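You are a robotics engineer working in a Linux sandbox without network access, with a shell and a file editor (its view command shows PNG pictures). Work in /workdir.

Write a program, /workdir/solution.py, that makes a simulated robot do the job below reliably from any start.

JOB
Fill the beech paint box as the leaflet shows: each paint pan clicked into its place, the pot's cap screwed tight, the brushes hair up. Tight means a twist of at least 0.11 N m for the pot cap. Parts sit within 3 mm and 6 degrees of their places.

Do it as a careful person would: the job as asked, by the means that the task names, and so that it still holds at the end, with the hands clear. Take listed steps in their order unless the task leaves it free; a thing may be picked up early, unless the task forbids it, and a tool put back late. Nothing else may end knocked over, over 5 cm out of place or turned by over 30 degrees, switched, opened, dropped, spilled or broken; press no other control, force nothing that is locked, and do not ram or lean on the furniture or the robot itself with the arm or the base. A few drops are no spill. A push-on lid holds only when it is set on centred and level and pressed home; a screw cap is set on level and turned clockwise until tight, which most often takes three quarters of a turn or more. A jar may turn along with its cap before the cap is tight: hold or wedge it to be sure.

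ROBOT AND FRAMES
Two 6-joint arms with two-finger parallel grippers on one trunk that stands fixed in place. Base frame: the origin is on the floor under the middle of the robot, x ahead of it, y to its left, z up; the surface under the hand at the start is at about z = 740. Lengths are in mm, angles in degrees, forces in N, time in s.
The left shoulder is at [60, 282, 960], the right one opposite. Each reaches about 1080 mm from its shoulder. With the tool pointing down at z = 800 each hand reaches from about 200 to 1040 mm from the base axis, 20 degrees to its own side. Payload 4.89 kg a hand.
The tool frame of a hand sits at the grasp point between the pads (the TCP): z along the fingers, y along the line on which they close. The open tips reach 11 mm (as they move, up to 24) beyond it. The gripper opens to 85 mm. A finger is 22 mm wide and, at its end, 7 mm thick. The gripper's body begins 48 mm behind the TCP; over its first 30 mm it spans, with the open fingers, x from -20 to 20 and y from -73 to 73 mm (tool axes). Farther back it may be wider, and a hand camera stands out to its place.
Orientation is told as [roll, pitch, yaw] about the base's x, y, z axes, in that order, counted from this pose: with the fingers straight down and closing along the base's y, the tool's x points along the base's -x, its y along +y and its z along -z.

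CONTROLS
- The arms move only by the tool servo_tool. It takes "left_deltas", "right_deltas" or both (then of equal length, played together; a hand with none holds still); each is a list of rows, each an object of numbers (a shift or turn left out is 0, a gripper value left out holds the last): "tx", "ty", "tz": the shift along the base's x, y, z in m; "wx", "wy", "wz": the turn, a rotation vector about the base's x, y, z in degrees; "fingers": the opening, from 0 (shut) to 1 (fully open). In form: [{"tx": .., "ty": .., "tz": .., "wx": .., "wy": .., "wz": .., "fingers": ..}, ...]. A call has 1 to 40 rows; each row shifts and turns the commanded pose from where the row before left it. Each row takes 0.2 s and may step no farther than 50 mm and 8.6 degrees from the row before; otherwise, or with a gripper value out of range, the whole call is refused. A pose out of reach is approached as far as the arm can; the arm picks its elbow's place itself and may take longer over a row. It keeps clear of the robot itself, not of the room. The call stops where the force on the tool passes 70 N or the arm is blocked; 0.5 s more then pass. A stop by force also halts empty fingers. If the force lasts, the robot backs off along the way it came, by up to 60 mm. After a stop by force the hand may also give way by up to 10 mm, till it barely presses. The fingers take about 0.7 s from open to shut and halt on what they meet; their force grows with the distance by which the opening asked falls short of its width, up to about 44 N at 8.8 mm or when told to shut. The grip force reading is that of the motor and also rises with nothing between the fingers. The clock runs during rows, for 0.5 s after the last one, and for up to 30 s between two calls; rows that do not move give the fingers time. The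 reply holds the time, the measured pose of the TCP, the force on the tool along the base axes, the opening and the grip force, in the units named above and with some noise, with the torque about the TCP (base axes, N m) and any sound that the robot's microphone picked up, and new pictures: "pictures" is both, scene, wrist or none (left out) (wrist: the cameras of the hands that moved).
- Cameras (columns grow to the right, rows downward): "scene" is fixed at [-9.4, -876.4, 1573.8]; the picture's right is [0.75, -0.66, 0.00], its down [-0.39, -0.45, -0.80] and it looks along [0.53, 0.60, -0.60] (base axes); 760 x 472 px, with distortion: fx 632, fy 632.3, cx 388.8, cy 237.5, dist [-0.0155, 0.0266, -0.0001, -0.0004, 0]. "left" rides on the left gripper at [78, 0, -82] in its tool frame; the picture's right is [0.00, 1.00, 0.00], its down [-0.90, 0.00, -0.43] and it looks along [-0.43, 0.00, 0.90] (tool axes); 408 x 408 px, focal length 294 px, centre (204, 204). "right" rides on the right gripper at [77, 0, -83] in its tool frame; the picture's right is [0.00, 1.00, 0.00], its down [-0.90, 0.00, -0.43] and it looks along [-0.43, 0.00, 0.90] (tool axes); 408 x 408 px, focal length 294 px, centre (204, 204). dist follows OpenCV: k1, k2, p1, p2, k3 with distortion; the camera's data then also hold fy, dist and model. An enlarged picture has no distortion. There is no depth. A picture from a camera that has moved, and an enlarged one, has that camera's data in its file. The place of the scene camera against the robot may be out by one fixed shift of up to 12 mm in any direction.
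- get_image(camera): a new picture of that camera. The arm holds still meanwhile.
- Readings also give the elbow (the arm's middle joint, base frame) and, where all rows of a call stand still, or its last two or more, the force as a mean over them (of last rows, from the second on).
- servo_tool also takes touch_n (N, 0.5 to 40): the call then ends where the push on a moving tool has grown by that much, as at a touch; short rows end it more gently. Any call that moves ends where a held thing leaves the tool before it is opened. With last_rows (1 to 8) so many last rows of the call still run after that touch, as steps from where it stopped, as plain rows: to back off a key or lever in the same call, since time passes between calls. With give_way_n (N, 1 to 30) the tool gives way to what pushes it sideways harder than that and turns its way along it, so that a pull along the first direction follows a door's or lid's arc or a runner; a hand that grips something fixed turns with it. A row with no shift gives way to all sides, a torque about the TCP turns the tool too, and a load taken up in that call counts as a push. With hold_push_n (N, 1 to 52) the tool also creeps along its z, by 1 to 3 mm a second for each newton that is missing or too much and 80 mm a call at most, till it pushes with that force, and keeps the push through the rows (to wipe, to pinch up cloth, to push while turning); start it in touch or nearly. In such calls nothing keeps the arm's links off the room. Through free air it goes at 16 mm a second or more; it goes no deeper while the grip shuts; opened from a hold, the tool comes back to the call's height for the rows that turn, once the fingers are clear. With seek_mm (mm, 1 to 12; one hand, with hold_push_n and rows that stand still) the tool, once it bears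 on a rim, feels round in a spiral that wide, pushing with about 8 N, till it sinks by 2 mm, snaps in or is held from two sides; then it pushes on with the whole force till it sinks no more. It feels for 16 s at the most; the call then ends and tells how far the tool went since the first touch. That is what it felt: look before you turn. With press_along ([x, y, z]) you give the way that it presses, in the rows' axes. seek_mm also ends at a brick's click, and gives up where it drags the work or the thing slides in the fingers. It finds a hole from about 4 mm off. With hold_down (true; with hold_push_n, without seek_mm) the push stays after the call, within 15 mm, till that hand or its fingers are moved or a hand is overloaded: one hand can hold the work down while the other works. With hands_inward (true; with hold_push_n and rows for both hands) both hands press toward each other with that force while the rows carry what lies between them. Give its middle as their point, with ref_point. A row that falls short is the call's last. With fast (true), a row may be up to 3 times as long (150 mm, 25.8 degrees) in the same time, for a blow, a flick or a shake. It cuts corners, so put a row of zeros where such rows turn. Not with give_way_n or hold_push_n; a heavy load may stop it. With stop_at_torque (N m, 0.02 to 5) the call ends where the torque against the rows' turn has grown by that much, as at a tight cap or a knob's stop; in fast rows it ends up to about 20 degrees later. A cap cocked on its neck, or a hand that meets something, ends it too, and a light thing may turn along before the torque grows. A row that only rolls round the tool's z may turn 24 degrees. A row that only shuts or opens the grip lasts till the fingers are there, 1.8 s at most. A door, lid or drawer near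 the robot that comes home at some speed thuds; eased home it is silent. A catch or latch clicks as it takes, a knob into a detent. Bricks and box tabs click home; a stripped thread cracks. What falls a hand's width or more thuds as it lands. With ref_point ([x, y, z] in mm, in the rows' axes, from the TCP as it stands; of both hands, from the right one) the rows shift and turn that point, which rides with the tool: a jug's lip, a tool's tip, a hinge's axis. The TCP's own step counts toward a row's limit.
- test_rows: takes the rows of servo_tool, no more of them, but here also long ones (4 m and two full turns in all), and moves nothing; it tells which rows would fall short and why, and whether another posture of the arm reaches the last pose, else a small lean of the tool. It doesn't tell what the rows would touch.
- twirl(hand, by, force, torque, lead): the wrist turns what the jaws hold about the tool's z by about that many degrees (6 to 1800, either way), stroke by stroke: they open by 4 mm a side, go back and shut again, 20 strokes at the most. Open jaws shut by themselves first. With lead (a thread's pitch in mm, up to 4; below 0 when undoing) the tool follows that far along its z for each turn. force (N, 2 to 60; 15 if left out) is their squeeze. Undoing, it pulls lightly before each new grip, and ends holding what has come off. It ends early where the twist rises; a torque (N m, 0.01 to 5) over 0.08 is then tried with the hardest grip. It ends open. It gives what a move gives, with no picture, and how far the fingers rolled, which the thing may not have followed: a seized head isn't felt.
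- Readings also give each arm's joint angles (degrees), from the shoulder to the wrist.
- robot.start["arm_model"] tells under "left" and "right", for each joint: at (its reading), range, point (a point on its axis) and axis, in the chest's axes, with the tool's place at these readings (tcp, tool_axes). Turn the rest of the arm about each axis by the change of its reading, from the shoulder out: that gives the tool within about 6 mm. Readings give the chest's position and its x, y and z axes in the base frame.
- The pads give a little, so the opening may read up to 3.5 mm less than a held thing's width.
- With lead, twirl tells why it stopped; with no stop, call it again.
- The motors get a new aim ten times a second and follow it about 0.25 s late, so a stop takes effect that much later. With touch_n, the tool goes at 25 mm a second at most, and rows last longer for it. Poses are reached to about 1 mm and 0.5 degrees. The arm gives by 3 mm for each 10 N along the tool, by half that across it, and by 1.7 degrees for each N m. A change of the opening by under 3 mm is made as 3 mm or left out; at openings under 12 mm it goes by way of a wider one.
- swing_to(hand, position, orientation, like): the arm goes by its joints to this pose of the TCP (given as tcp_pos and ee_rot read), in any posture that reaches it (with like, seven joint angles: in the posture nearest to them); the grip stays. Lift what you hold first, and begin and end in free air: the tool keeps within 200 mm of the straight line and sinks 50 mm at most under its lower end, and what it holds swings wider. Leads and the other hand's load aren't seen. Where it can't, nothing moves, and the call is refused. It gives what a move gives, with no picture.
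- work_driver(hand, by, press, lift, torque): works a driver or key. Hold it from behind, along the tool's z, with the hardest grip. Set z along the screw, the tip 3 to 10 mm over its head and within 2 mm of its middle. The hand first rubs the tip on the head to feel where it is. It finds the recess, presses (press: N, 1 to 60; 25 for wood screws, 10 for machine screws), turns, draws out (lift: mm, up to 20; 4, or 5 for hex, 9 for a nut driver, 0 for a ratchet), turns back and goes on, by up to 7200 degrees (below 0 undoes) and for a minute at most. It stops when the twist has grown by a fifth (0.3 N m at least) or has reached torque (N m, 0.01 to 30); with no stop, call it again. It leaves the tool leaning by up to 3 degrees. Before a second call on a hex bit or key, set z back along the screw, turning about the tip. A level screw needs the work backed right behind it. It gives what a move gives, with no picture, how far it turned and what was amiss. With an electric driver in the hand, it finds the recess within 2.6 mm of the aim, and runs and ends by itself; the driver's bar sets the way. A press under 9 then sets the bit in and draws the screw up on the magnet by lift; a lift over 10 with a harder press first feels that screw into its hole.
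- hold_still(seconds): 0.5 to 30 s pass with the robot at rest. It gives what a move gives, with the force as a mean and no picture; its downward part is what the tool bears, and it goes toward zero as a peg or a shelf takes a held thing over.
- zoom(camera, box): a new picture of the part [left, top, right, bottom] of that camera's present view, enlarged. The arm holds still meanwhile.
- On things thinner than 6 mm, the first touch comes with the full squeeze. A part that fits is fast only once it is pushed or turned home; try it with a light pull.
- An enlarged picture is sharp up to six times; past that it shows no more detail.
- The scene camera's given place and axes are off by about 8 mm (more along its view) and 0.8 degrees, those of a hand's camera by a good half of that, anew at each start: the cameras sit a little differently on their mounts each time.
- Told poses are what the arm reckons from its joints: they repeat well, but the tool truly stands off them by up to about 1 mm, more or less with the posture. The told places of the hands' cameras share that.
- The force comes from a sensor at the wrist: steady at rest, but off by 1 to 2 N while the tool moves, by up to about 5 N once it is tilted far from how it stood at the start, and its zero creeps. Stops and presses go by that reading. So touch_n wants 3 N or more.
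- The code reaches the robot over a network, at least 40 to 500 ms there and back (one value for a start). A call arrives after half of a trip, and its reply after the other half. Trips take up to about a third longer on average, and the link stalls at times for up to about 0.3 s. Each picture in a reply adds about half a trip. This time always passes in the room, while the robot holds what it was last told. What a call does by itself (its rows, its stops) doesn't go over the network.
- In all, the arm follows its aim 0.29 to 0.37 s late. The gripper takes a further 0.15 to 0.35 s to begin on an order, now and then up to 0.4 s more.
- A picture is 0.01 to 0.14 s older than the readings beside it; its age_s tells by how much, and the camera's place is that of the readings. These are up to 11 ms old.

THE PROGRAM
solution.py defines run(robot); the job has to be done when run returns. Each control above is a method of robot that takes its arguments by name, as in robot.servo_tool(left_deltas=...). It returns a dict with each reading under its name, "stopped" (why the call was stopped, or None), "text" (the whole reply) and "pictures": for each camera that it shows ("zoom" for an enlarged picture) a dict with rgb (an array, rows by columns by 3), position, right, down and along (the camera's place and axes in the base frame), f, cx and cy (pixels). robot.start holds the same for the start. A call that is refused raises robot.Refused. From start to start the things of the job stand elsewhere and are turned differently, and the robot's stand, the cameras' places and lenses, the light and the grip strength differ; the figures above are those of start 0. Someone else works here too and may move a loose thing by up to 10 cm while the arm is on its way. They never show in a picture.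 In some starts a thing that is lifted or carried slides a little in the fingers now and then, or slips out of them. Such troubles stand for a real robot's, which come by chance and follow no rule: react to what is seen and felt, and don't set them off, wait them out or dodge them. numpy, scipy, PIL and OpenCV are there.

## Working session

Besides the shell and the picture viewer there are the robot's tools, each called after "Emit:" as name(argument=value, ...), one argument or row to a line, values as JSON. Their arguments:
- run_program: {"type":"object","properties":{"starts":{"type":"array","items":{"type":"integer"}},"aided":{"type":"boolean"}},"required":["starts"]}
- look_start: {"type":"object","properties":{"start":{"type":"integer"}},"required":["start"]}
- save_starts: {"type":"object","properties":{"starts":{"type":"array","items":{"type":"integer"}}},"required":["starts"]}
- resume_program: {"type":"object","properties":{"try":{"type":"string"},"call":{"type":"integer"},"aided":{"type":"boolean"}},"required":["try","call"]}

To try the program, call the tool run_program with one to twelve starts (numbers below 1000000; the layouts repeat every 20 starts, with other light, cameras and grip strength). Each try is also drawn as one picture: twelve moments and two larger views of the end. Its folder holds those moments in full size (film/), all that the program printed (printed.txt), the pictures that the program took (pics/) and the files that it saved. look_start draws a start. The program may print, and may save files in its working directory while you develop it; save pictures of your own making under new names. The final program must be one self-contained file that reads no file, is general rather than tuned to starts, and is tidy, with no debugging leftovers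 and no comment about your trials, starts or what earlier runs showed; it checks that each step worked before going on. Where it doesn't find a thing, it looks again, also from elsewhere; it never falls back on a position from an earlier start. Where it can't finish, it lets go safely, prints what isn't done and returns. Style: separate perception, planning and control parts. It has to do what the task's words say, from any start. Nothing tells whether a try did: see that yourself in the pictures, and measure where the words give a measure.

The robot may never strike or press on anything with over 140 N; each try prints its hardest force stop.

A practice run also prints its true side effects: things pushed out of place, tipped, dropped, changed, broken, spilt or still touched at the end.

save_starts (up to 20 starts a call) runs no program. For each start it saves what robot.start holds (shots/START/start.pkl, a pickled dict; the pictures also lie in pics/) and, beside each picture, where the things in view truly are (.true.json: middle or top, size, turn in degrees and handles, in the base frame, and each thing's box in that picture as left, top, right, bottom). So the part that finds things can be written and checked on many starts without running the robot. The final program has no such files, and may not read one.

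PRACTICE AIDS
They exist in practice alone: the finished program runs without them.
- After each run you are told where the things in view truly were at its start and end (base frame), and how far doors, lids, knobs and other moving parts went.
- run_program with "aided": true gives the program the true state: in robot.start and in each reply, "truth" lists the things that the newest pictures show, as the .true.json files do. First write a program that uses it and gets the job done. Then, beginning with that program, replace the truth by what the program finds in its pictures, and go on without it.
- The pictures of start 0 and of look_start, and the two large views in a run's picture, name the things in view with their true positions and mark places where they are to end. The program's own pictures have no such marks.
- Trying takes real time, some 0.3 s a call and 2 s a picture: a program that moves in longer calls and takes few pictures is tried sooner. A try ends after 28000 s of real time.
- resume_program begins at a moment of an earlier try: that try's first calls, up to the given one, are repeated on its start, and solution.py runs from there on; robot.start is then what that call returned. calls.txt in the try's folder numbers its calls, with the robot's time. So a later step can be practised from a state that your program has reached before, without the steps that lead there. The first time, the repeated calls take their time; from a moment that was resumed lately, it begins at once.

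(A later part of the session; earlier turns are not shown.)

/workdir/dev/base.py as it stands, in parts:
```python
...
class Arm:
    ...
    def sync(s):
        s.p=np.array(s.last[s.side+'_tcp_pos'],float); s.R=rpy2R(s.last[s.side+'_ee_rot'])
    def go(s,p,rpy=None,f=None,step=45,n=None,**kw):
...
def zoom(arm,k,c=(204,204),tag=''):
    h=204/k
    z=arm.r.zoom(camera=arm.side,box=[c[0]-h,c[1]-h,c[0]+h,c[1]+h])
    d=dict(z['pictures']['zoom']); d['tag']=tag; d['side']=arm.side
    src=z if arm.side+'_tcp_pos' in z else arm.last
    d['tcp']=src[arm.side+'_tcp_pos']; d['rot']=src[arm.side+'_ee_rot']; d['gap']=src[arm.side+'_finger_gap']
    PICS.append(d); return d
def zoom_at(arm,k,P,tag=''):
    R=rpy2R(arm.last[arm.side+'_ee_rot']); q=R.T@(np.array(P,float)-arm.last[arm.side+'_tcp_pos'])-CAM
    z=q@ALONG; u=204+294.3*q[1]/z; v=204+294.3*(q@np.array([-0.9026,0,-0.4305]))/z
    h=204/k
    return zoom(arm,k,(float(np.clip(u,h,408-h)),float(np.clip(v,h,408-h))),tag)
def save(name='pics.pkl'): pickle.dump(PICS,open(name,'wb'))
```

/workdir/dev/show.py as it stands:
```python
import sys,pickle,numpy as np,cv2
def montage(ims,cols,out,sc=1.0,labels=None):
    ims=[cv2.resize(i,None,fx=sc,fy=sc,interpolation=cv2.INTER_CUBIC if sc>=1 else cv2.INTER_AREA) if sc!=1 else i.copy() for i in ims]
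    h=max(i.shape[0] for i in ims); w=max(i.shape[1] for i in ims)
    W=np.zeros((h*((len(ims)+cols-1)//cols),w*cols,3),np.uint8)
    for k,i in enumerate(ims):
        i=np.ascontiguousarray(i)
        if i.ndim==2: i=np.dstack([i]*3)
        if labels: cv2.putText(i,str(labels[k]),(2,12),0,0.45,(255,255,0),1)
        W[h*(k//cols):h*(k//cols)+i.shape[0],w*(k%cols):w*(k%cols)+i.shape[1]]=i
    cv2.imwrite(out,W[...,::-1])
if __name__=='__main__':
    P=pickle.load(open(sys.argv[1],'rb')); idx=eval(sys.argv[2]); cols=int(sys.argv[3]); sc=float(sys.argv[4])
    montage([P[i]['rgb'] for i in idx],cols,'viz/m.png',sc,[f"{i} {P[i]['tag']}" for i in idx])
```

View /workdir/viz/m2.png

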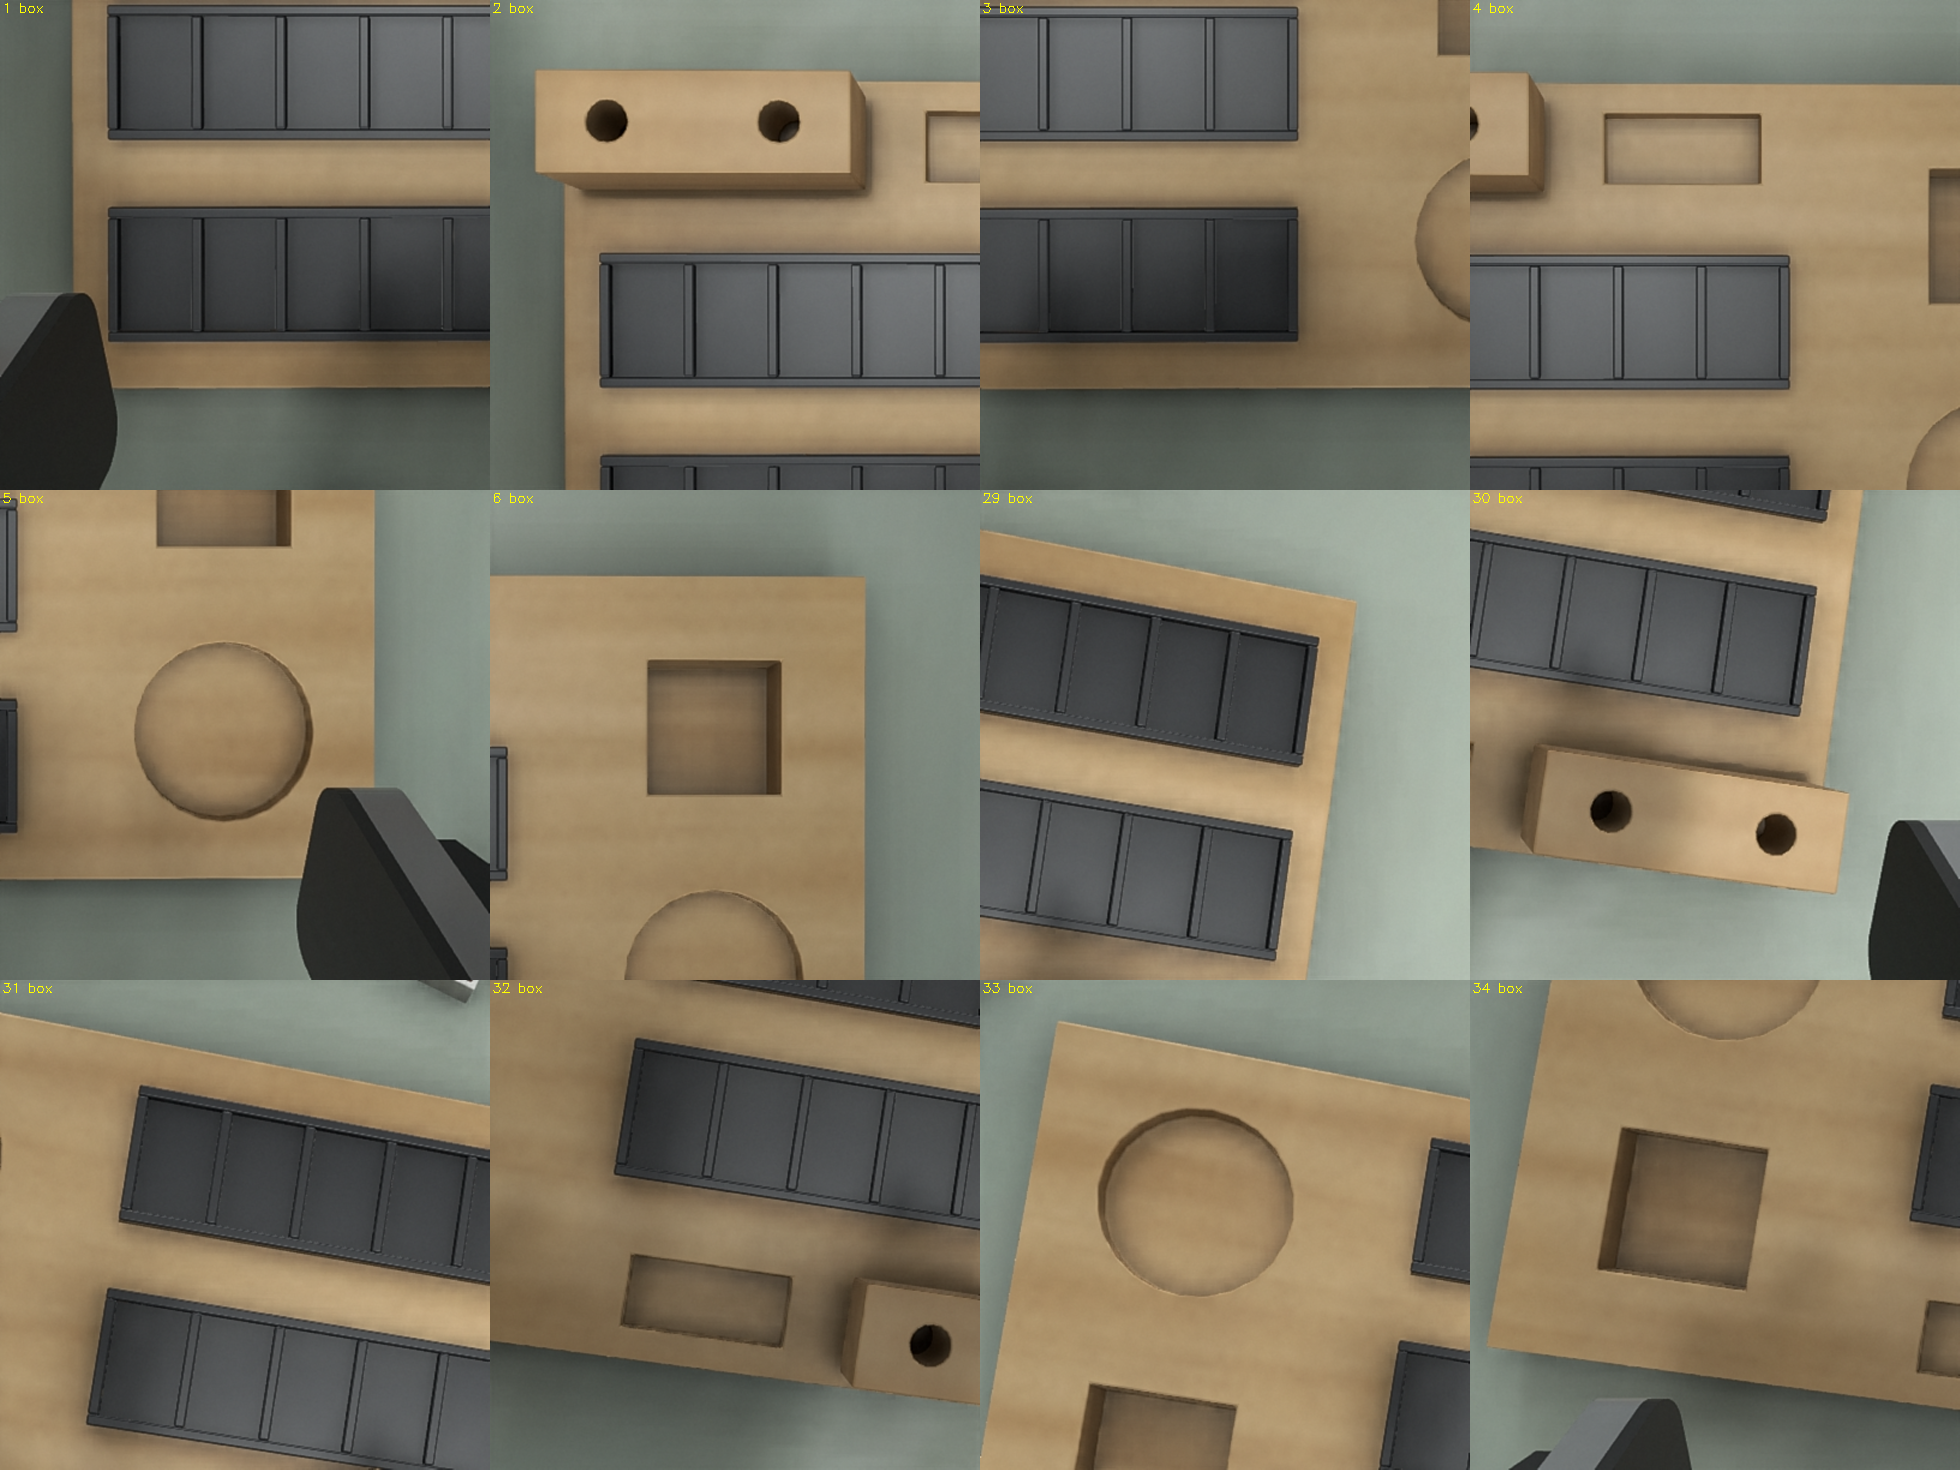

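View /workdir/viz/m.png

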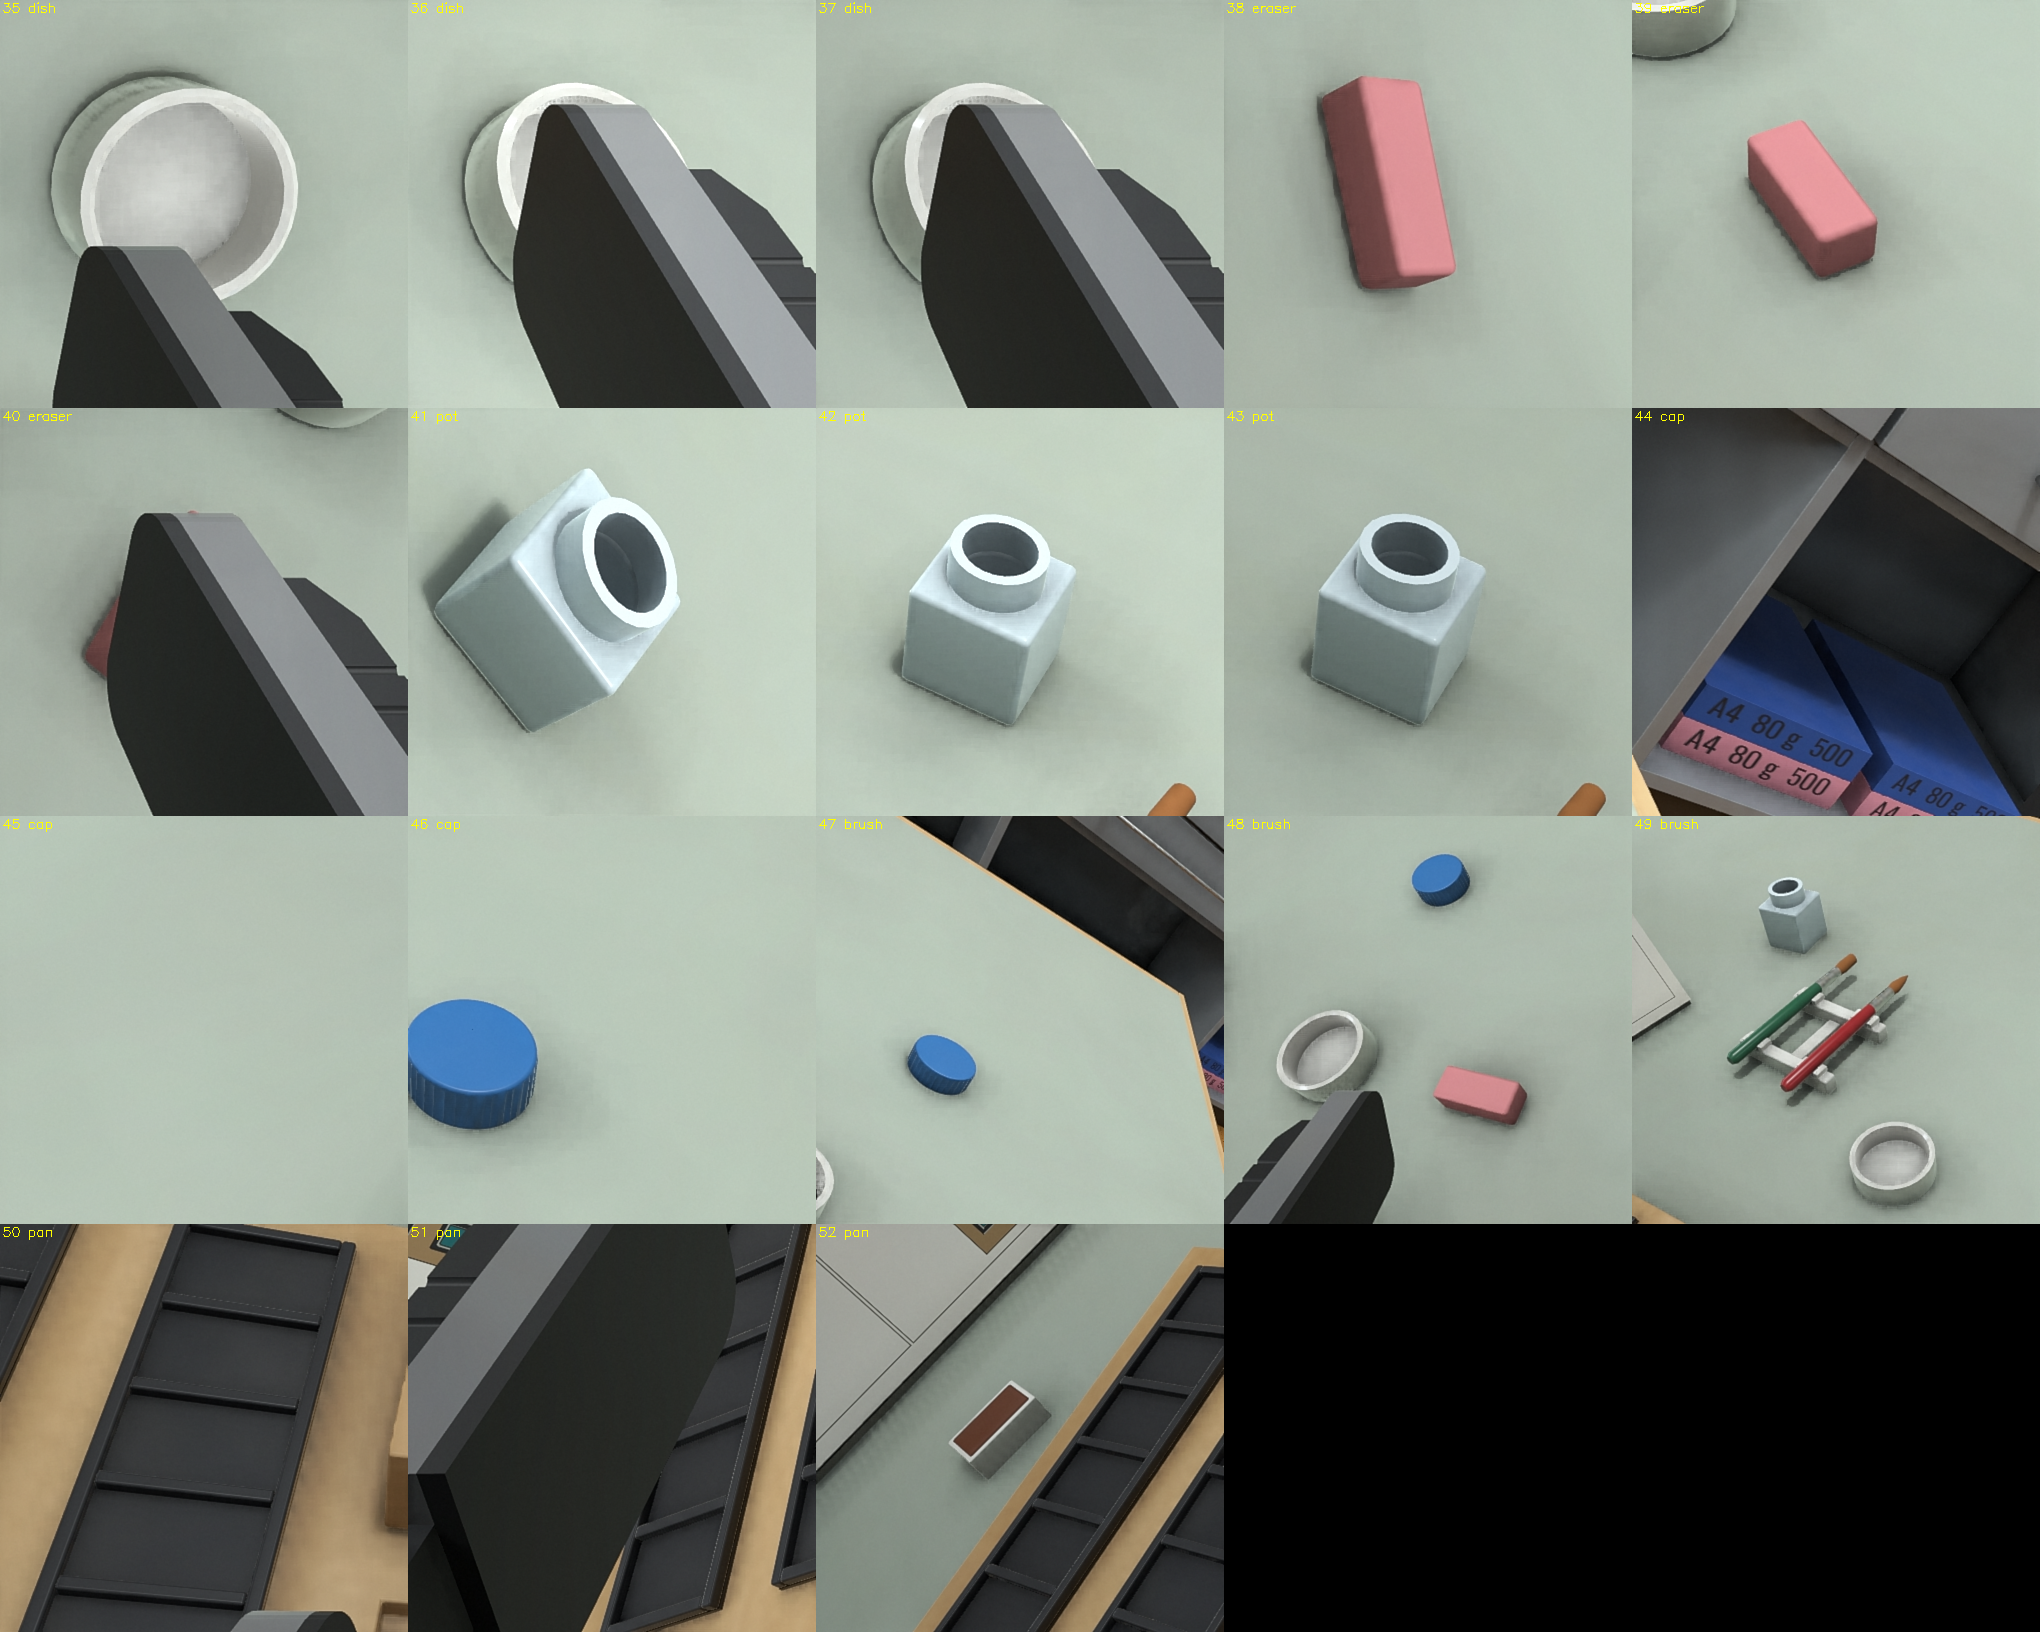

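```bash
cd /workdir; cat > dev/ortho.py <<'EOF'
import sys; sys.path.insert(0,'dev')
import pickle,numpy as np,cv2
from show import montage
P=pickle.load(open('runs/003_start0/pics.pkl','rb'))
for i in list(range(0,35,7))+[35,36,37,38]: print(i,P[i]['tcp'],P[i]['rot'])
a=np.radians(101); ex=np.array([np.cos(a),np.sin(a),0]); ey=np.array([-np.sin(a),np.cos(a),0])
s=6
X,Y=np.meshgrid(np.arange(-140,140,1/s),np.arange(90,-90,-1/s))
W=np.array([682,7,758.])+X[...,None]*ex+Y[...,None]*ey
out=np.zeros(X.shape+(3,),np.uint8)
for p in P[1:7]:
    d=W-p['position']; z=d@p['along']; u=p['cx']+p['f']*(d@p['right'])/z-.5; v=p['cy']+p['f']*(d@p['down'])/z-.5
    im=cv2.remap(p['rgb'],u.astype('f4'),v.astype('f4'),cv2.INTER_CUBIC); m=(u>0)&(u<407)&(v>0)&(v<407)
    out[m]=im[m]
for x in range(-140,140,10):
    cv2.line(out,((x+140)*s,0),((x+140)*s,15),(255,0,0)); cv2.putText(out,str(x),((x+140)*s,30),0,.4,(255,0,0))
for y in range(-90,90,10):
    cv2.line(out,(0,(90-y)*s),(15,(90-y)*s),(255,0,0)); cv2.putText(out,str(y),(16,(90-y)*s),0,.4,(255,0,0))
cv2.imwrite('viz/m.png',out[...,::-1])
EOF
python3 dev/ortho.py
```

```text
0 [713.9, 13.0, 949.6] [0.0, 24.7, 10.7]
7 [684.6, -11.0, 953.3] [-0.1, 10.1, 100.8]
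14 [680.3, 10.1, 953.1] [0.3, 10.0, -160.0]
21 [650.9, -13.9, 951.0] [-15.0, 12.3, 107.2]
28 [625.7, -17.9, 942.6] [6.1, 26.7, -157.8]
35 [646.3, -75.3, 925.3] [3.2, 18.0, -163.9]
36 [574.7, -73.7, 915.0] [16.9, 51.7, -157.1]
37 [574.7, -73.7, 915.0] [16.9, 51.7, -157.1]
38 [543.8, 25.0, 924.6] [49.0, 15.0, 152.1]
```

View /workdir/viz/m.png

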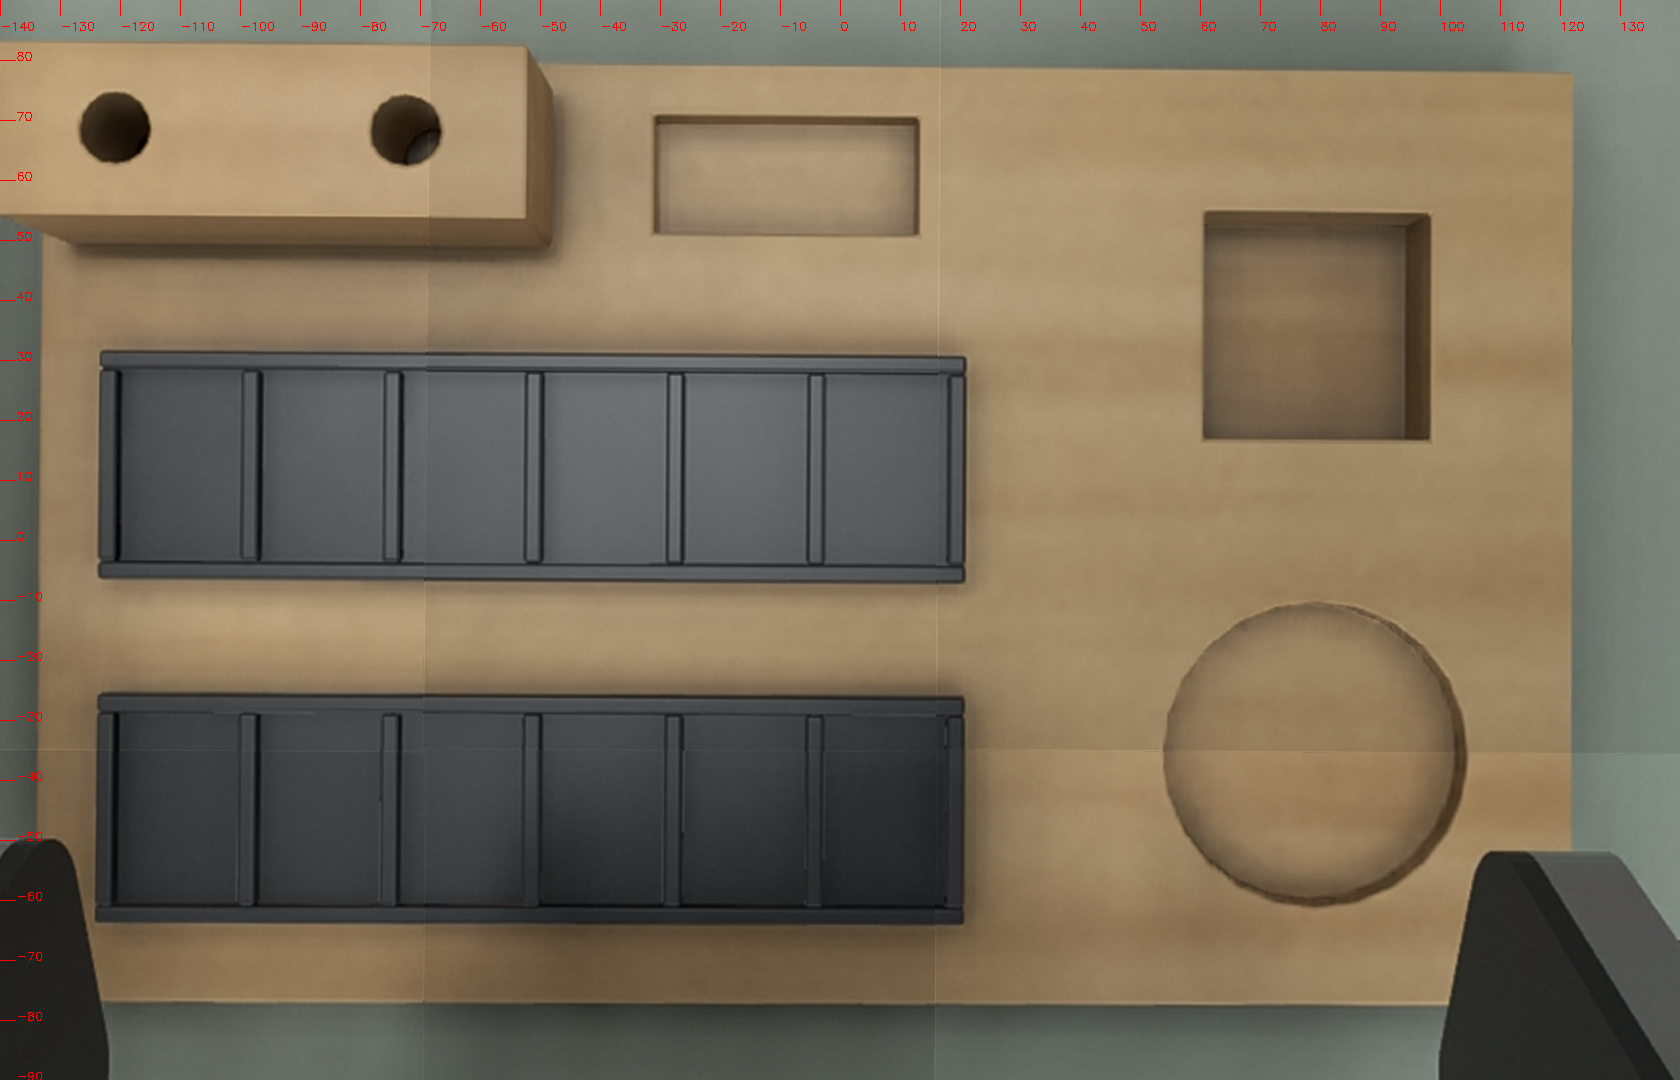

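```bash
cd /workdir; cat > dev/fitbox.py <<'EOF'
import sys; sys.path.insert(0,'dev')
import pickle,numpy as np,cv2
from show import montage
from scipy.spatial.transform import Rotation as Rot
from scipy.optimize import least_squares
from scipy.ndimage import map_coordinates, gaussian_filter
P=pickle.load(open('runs/003_start0/pics.pkl','rb'))[:35]
G=dict(L=125,W=76.5,H=20,tx0=-114.7,tx1=26,by0=-7,by1=29.7,fy0=-63,fy1=-26.3,th=25,
 ex0=-24.5,ex1=19,ey0=49.3,ey1=68.7,px0=65,px1=102.3,py0=16,py1=53.3,dx=83,dy=-35.5,dr=24.7,
 kx0=-120,kx1=-42,ky0=48.5,ky1=75,kh=46,h0=-103,h1=-60,hy=61.5,hr=5.3)
names=[k for k in G if k not in('L',)]
def pts(g,cam):
    out=[]
    def rect(x0,x1,y0,y1,zt,zb=None,n=14):
        c=np.array([[x0,y0],[x1,y0],[x1,y1],[x0,y1]])
        for i in range(4):
            a,b=c[i],c[(i+1)%4]; t=(b-a)/np.linalg.norm(b-a); nrm=np.array([t[1],-t[0]])
            vis=(cam[:2]-a)@nrm>0
            z=zb if (zb is not None and vis) else zt
            for s in np.linspace(.08,.92,n): out.append([*(a+s*(b-a)),z,*t,0])
    def circ(x,y,r,z,n=30):
        for a in np.linspace(0,2*np.pi,n,endpoint=False): out.append([x+r*np.cos(a),y+r*np.sin(a),z,-np.sin(a),np.cos(a),0])
    rect(-g['L'],g['L'],-g['W'],g['W'],g['H'],None,30)
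    rect(g['tx0'],g['tx1'],g['by0'],g['by1'],g['th'],g['H'],20)
    rect(g['tx0'],g['tx1'],g['fy0'],g['fy1'],g['th'],g['H'],20)
    rect(g['ex0'],g['ex1'],g['ey0'],g['ey1'],g['H'])
    rect(g['px0'],g['px1'],g['py0'],g['py1'],g['H'])
    rect(g['kx0'],g['kx1'],g['ky0'],g['ky1'],g['kh'])
    circ(g['dx'],g['dy'],g['dr'],g['H'])
    circ(g['h0'],g['hy'],g['hr'],g['kh'],16); circ(g['h1'],g['hy'],g['hr'],g['kh'],16)
    return np.array(out)
def camR(p): 
    M=np.array([p['right'],p['down'],p['along']]).T; u,_,v=np.linalg.svd(M); return u@v
Rb=Rot.from_euler('z',101,degrees=True).as_matrix(); Tb=np.array([682,7,740.])
def cam(p,x):
    R=camR(p); C=p['position']+R@x[:3]; R=R@Rot.from_rotvec(x[3:6],degrees=True).as_matrix()
    return Rb.T@R, Rb.T@(C-Tb)
def proj(p,R,C,X):
    q=(X-C)@R; return q[:,:2]/q[:,2:]*p['f']+[p['cx']-.5,p['cy']-.5]
def measure(p,R,C,E,rad):
    u=proj(p,R,C,E[:,:3]); t=proj(p,R,C,E[:,:3]+E[:,3:]*.1)-u; t/=np.linalg.norm(t,axis=1)[:,None]; n=np.c_[t[:,1],-t[:,0]]
    s=np.arange(-rad,rad+.01,.25)
    L=np.log(p['rgb'].astype(float)+10)
    prof=0
    for k in(-2,-1,0,1,2):
        q=u[:,None]+t[:,None]*k+n[:,None]*s[None,:,None]
        prof=prof+np.stack([map_coordinates(gaussian_filter(p['rgb'][...,c].astype(float),.6),[q[...,1],q[...,0]],order=1,mode='nearest') for c in range(3)],-1)/5
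    g=np.linalg.norm(prof[:,4:]-prof[:,:-4],axis=2); ss=s[2:-2]
    j=g.argmax(1); ok=(u>rad+2).all(1)&(u<405-rad).all(1)&(g.max(1)>6)&(j>0)&(j<len(ss)-1)
    w=np.clip(g-.7*g.max(1)[:,None],0,None)*(abs(ss[None]-ss[j][:,None])<1.6)
    off=(w*ss).sum(1)/(w.sum(1)+1e-9)
    return u+n*off[:,None],n,ok
nv=5
x=np.r_[[G[k] for k in names],np.zeros(nv*6)]
def unpack(x):
    g=dict(G); g.update(zip(names,x)); return g,x[len(names):].reshape(nv,6)
for it,rad in enumerate([30,20,12,8,5,3,3,2.5]):
    g,V=unpack(x); M=[]
    for i,p in enumerate(P):
        R,C=cam(p,V[i//7]); M.append(measure(p,R,C,pts(g,C),max(2,rad*p['f']/883))+(C,))
    def res(x):
        g,V=unpack(x); r=[]
        for i,p in enumerate(P):
            if i%7==0 and it>2: continue
            R,C=cam(p,V[i//7]); u,n,ok,C0=M[i]
            if i%7<2: E=pts(g,C0)
            r.append(((proj(p,R,C,E[ok,:3])-u[ok])*n[ok]).sum(1))
        r.append((x[:len(names)]-[G[k] for k in names])*(30 if it<2 else .1))
        return np.concatenate(r)
    s=least_squares(res,x,loss='cauchy' if it>1 else 'soft_l1',f_scale=max(.3,rad/8),max_nfev=12); x=s.x
    print(it,np.median(abs(s.fun)),len(s.fun))
g,V=unpack(x); print({k:round(float(v),2) for k,v in g.items()}); print(V.round(2))
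ims=[]
for i in [1,2,4,6,8,9,11,13,29,30,32,34]:
    p=P[i]; R,C=cam(p,V[i//7]); im=cv2.resize(p['rgb'],None,fx=1.2,fy=1.2); 
    for u in proj(p,R,C,pts(g,C)[:,:3]): cv2.circle(im,tuple(((u+.5)*1.2-.5).round().astype(int)),1,(255,0,0),-1)
    ims.append(im)
montage(ims,4,'viz/m.png')
pickle.dump((g,V),open('dev/boxfit.pkl','wb'))
# hand-eye
def he(y):
    r=[]
    for v in range(nv):
        p=P[v*7+3]; R1,C1=cam(p,V[v]); R2,C2=cam(p,y[:6])
        D=Rot.from_rotvec([0,0,y[9]],degrees=True).as_matrix()
        R2=D@R2; C2=D@C2+y[6:9]
        r+=list(C1*y[10]-C2)+list(Rot.from_matrix(R1@R2.T).as_rotvec()*300)
    return np.array(r)
s=least_squares(he,np.r_[np.zeros(10),1]); print(s.x.round(3)); print(s.fun.reshape(-1,6).round(2))
EOF
time python3 dev/fitbox.py
```

```text
0 0.5278595806271236 5691
1 0.1926027038113524 6589
2 0.12505924019327835 6771
3 0.1268060769834594 4343
4 0.12026592200330838 4411
5 0.11688170824402527 4470
6 0.11691519387528417 4467
7 0.11438908349620634 4479
{'L': 125.0, 'W': 76.48, 'H': 20.42, 'tx0': -114.01, 'tx1': 25.25, 'by0': -7.83, 'by1': 28.89, 'fy0': -62.87, 'fy1': -26.23, 'th': 24.16, 'ex0': -25.94, 'ex1': 17.74, 'ey0': 48.75, 'ey1': 68.32, 'px0': 64.23, 'px1': 101.76, 'py0': 15.81, 'py1': 53.24, 'dx': 83.02, 'dy': -35.57, 'dr': 24.88, 'kx0': -120.93, 'kx1': -42.32, 'ky0': 46.71, 'ky1': 72.34, 'kh': 46.49, 'h0': -103.16, 'h1': -60.16, 'hy': 59.64, 'hr': 5.24}
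[[ 1.5   3.13  3.88  0.42  0.7  -0.29]
 [ 2.59  4.35  3.7   0.66  0.84 -0.27]
 [ 1.64  4.85  3.96  0.38  1.14 -0.17]
 [ 2.47  4.57  3.34  0.74  0.89 -0.28]
 [ 1.39  4.71  3.75  0.39  1.17 -0.2 ]]
[ 1.479  3.89   6.144  0.509  1.003 -0.617  0.041  0.734  0.431 -0.384
  0.994]
[[-0.01  0.06 -0.19 -0.43  1.59  0.28]
 [ 0.21 -0.13  0.09 -0.33  0.82  0.02]
 [ 0.05 -0.01 -0.03  0.45  1.4  -0.05]
 [-0.17  0.14  0.18 -0.31  0.66 -0.06]
 [-0.08 -0.06 -0.05  0.27  0.85 -0.23]]
real	1m16.951s
user	1m14.513s
sys	0m0.410s
```

View /workdir/viz/m.png

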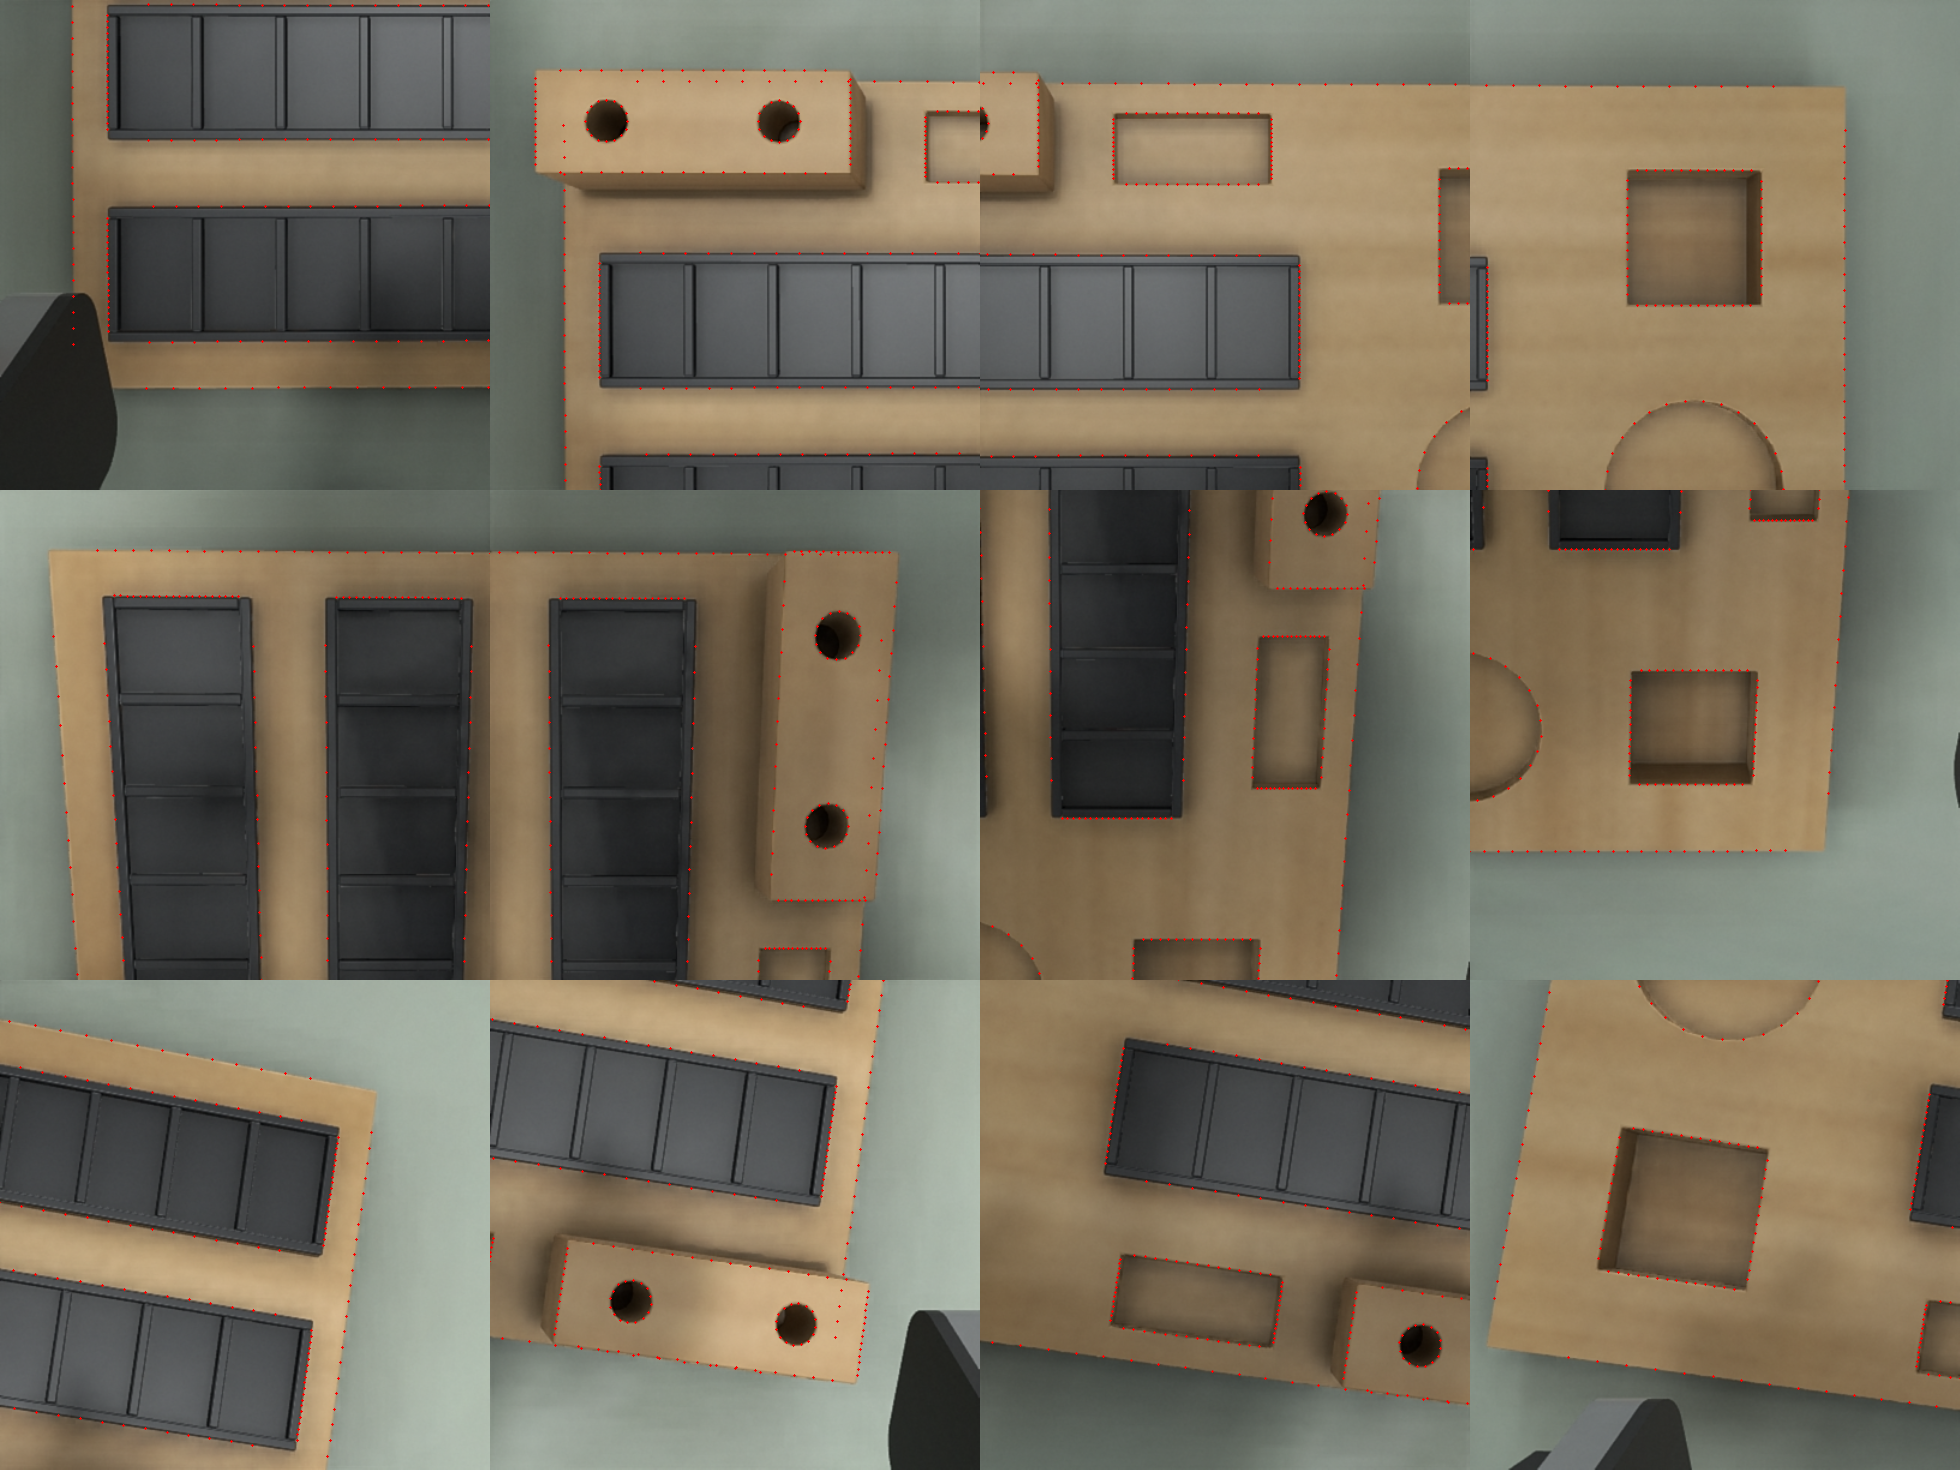

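```bash
cd /workdir; cat >> dev/base.py <<'EOF'
def brief(r,side,tag=''):
    ex=[l for l in r['text'].split('\n') if not any(l.startswith(k) for k in ('clock','left_','right_','chest','left j','right j','truth'))]
    print(tag,r['clock'],r[side+'_tcp_pos'],r[side+'_ee_rot'],'F',r[side+'_wrist_force'],'M',r[side+'_moment'],'gap',r[side+'_finger_gap'],r[side+'_grip_force'],'|',r['stopped'],[e[:300] for e in ex],{k:v for k,v in r.items() if not k.startswith(('left','right','chest','clock','text','pictures','truth','stopped'))})
def rows(arm,rs,tag='',**kw):
    arm.last=arm.r.servo_tool(**{arm.side+'_deltas':rs},**kw); brief(arm.last,arm.side,tag); arm.sync(); return arm.last
def still(arm,t=0.5,tag='still'):
    arm.last=arm.r.hold_still(seconds=t); brief(arm.last,arm.side,tag); arm.sync()
def box(x,y,z,c=(682,7.),a=101.):
    a=np.radians(a); return np.array([c[0]+x*np.cos(a)-y*np.sin(a),c[1]+x*np.sin(a)+y*np.cos(a),740+z])
EOF
cat dev/base.py > solution.py; cat >> solution.py <<'EOF'
def run(robot):
    R=Arm(robot,'right'); L=Arm(robot,'left')
    L.go([450,520,1050])
    for p,y in (([500,-300,850],0),([480,-100,800],60),([480,-101,800],60),([480.5,-101,800],60.5),([500,-60,790],0)):
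        brief(R.go(p,[0,0,y]),'right',f'go {p} {y}'); pp,RR=R.p,R.R; still(R); R.p,R.R=pp,RR
    for f in (1,.7,.55,.45,.35,.2,.1,0):
        R.go([500,-60,775],[0,0,0],f=f,n=5)
        rows(R,[{'tz':-0.002}]*15,f'touch {f}',touch_n=4)
        still(R)
    R.go([500,-60,850],[0,0,0]); zoom(R,1,tag='shut'); zoom_at(R,4,R.p+[0,0,-15],tag='shut')
    for name,x,y,z,yaw in (('board',45,0,20,11),('dishp',83,-35.5,20,11),('potp',83,34.5,20,11),('eraserp',-4,58.5,20,11),('slot',-10,-44.5,24,101),('block',-81,60,46,11)):
        R.go(box(x,y,95),[0,0,yaw]); R.go(box(x,y,z+30),[0,0,yaw])
        rows(R,[{'tz':-0.002}]*20,f'touch {name}',touch_n=4); still(R)
        R.go(box(x,y,95))
    save()
EOF
```

```text
(no output)
```

Emit:
run_program(
  starts=[0],
  aided=true,
)

```text
start 0: the program ran to its end; ended at 127 s after 68 calls; force stops 0; side effects: none; picture: runs/004_start0/film.png
truly, at the start (base frame, mm): beech paint box middle [682.0, 7.0, 763.0], turned 101.0 degrees; red paintbrush middle [752.0, -280.0, 756.0], turned -176.0 degrees; green paintbrush middle [801.0, -273.0, 756.0], turned 8.0 degrees; mixing dish middle [656.0, -218.0, 748.0], turned -136.0 degrees; square water pot middle [884.0, -345.0, 762.0], turned 105.0 degrees; block eraser middle [572.0, -172.0, 748.0], turned 151.0 degrees; yellow paint pan middle [846.0, 403.0, 745.0], turned 40.0 degrees; orange paint pan middle [778.0, 237.0, 745.0], turned 154.0 degrees; red paint pan middle [849.0, 102.0, 745.0], turned 100.0 degrees; pink paint pan middle [561.0, 240.0, 745.0], turned 120.0 degrees; purple paint pan middle [717.0, 228.0, 745.0], turned -91.0 degrees; blue paint pan middle [778.0, 305.0, 745.0], turned -109.0 degrees; teal paint pan middle [563.0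, 421.0, 745.0], turned -152.0 degrees; green paint pan middle [922.0, 288.0, 745.0], turned 117.0 degrees; beige paint pan middle [639.0, 231.0, 745.0], turned 33.0 degrees; brown paint pan middle [816.0, -19.0, 745.0], turned -4.0 degrees
truly, at the end (base frame, mm): beech paint box middle [682.0, 7.0, 763.0], turned 101.0 degrees; red paintbrush middle [752.0, -280.0, 756.0], turned -176.0 degrees; green paintbrush middle [801.0, -273.0, 756.0], turned 8.0 degrees; mixing dish middle [656.0, -218.0, 748.0], turned -136.0 degrees; square water pot middle [884.0, -345.0, 762.0], turned 105.0 degrees; block eraser middle [572.0, -172.0, 748.0], turned 151.0 degrees; yellow paint pan middle [846.0, 403.0, 745.0], turned 40.0 degrees; orange paint pan middle [778.0, 237.0, 745.0], turned 154.0 degrees; red paint pan middle [849.0, 102.0, 745.0], turned 100.0 degrees; pink paint pan middle [561.0, 240.0, 745.0], turned 120.0 degrees; purple paint pan middle [717.0, 228.0, 745.0], turned -91.0 degrees; blue paint pan middle [778.0, 305.0, 745.0], turned -109.0 degrees; teal paint pan middle [563.0, 421.0, 745.0], turned -152.0 degrees; green paint pan middle [922.0, 288.0, 745.0], turned 117.0 degrees; beige paint pan middle [639.0, 231.0, 745.0], turned 33.0 degrees; brown paint pan middle [816.0, -19.0, 745.0], turned -4.0 degrees
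and): the force on the tool changed by as much as was asked; the commanded pose now lies on the row's line, as far along as the tool got"] {}
still 88.4 [701.0, 95.5, 778.9] [-0.3, -0.1, 11.0] F [0.3, -0.3, 0.9] M [0.04, 0.03, 0.02] gap 0.0 35.2 | None [] {}
touch potp 95.9 [632.6, 81.8, 771.7] [0.2, 0.3, 11.0] F [-0.1, -0.1, 1.2] M [-0.01, -0.04, 0.02] gap 0.0 33.8 | stopped in row 12 (right hand): the force on the tool changed by as much as was asked; the commanded pose now lies on the row's line, as far along as the tool got ["stopped in row 12 (right hand): the force on the tool changed by as much as was asked; the commanded pose now lies on the row's line, as far along as the tool got"] {}
still 97.3 [632.6, 81.8, 771.8] [0.2, 0.3, 11.0] F [-0.2, -0.3, 0.5] M [0.04, -0.05, 0.01] gap 0.0 35.1 | None [] {}
touch eraserp 104.1 [625.1, -8.1, 783.7] [-0.2, 0.0, 11.1] F [0.3, 0.0, 1.3] M [0.03, 0.01, 0.02] gap 0.0 35.3 | stopped in row 6 (right hand): the force on the tool changed by as much as was asked; the commanded pose now lies on the row's line, as far along as the tool got ["stopped in row 6 (right hand): the force on the tool changed by as much as was asked; the commanded pose now lies on the row's line, as far along as the tool got"] {}
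still 105.5 [625.1, -8.2, 783.7] [-0.2, 0.0, 11.1] F [-0.1, -0.1, 0.8] M [0.02, -0.01, 0.01] gap 0.0 36.1 | None [] {}
touch slot 113.9 [727.3, 5.0, 787.6] [0.2, 0.0, 100.8] F [0.2, 0.1, 1.1] M [0.0, 0.01, 0.0] gap 0.0 33.9 | stopped in row 6 (right hand): the force on the tool changed by as much as was asked; the commanded pose now lies on the row's line, as far along as the tool got ["stopped in row 6 (right hand): the force on the tool changed by as much as was asked; the commanded pose now lies on the row's line, as far along as the tool got"] {}
still 115.3 [727.3, 5.0, 787.7] [0.2, 0.0, 100.8] F [0.1, 0.1, 0.7] M [-0.01, 0.0, 0.01] gap 0.0 34.0 | None [] {}
touch block 123.8 [638.3, -84.1, 809.6] [0.1, -0.1, 11.1] F [0.1, -0.3, 1.1] M [0.06, -0.01, 0.0] gap 0.0 34.2 | stopped in row 6 (right hand): the force on the tool changed by as much as was asked; the commanded pose now lies on the row's line, as far along as the tool got ["stopped in row 6 (right hand): the force on the tool changed by as much as was asked; the commanded pose now lies on the row's line, as far along as the tool got"] {}
still 125.2 [638.2, -84.1, 809.7] [0.1, -0.1, 11.1] F [0.0, -0.3, 1.0] M [0.05, -0.01, 0.01] gap 0.0 35.2 | None [] {}
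```

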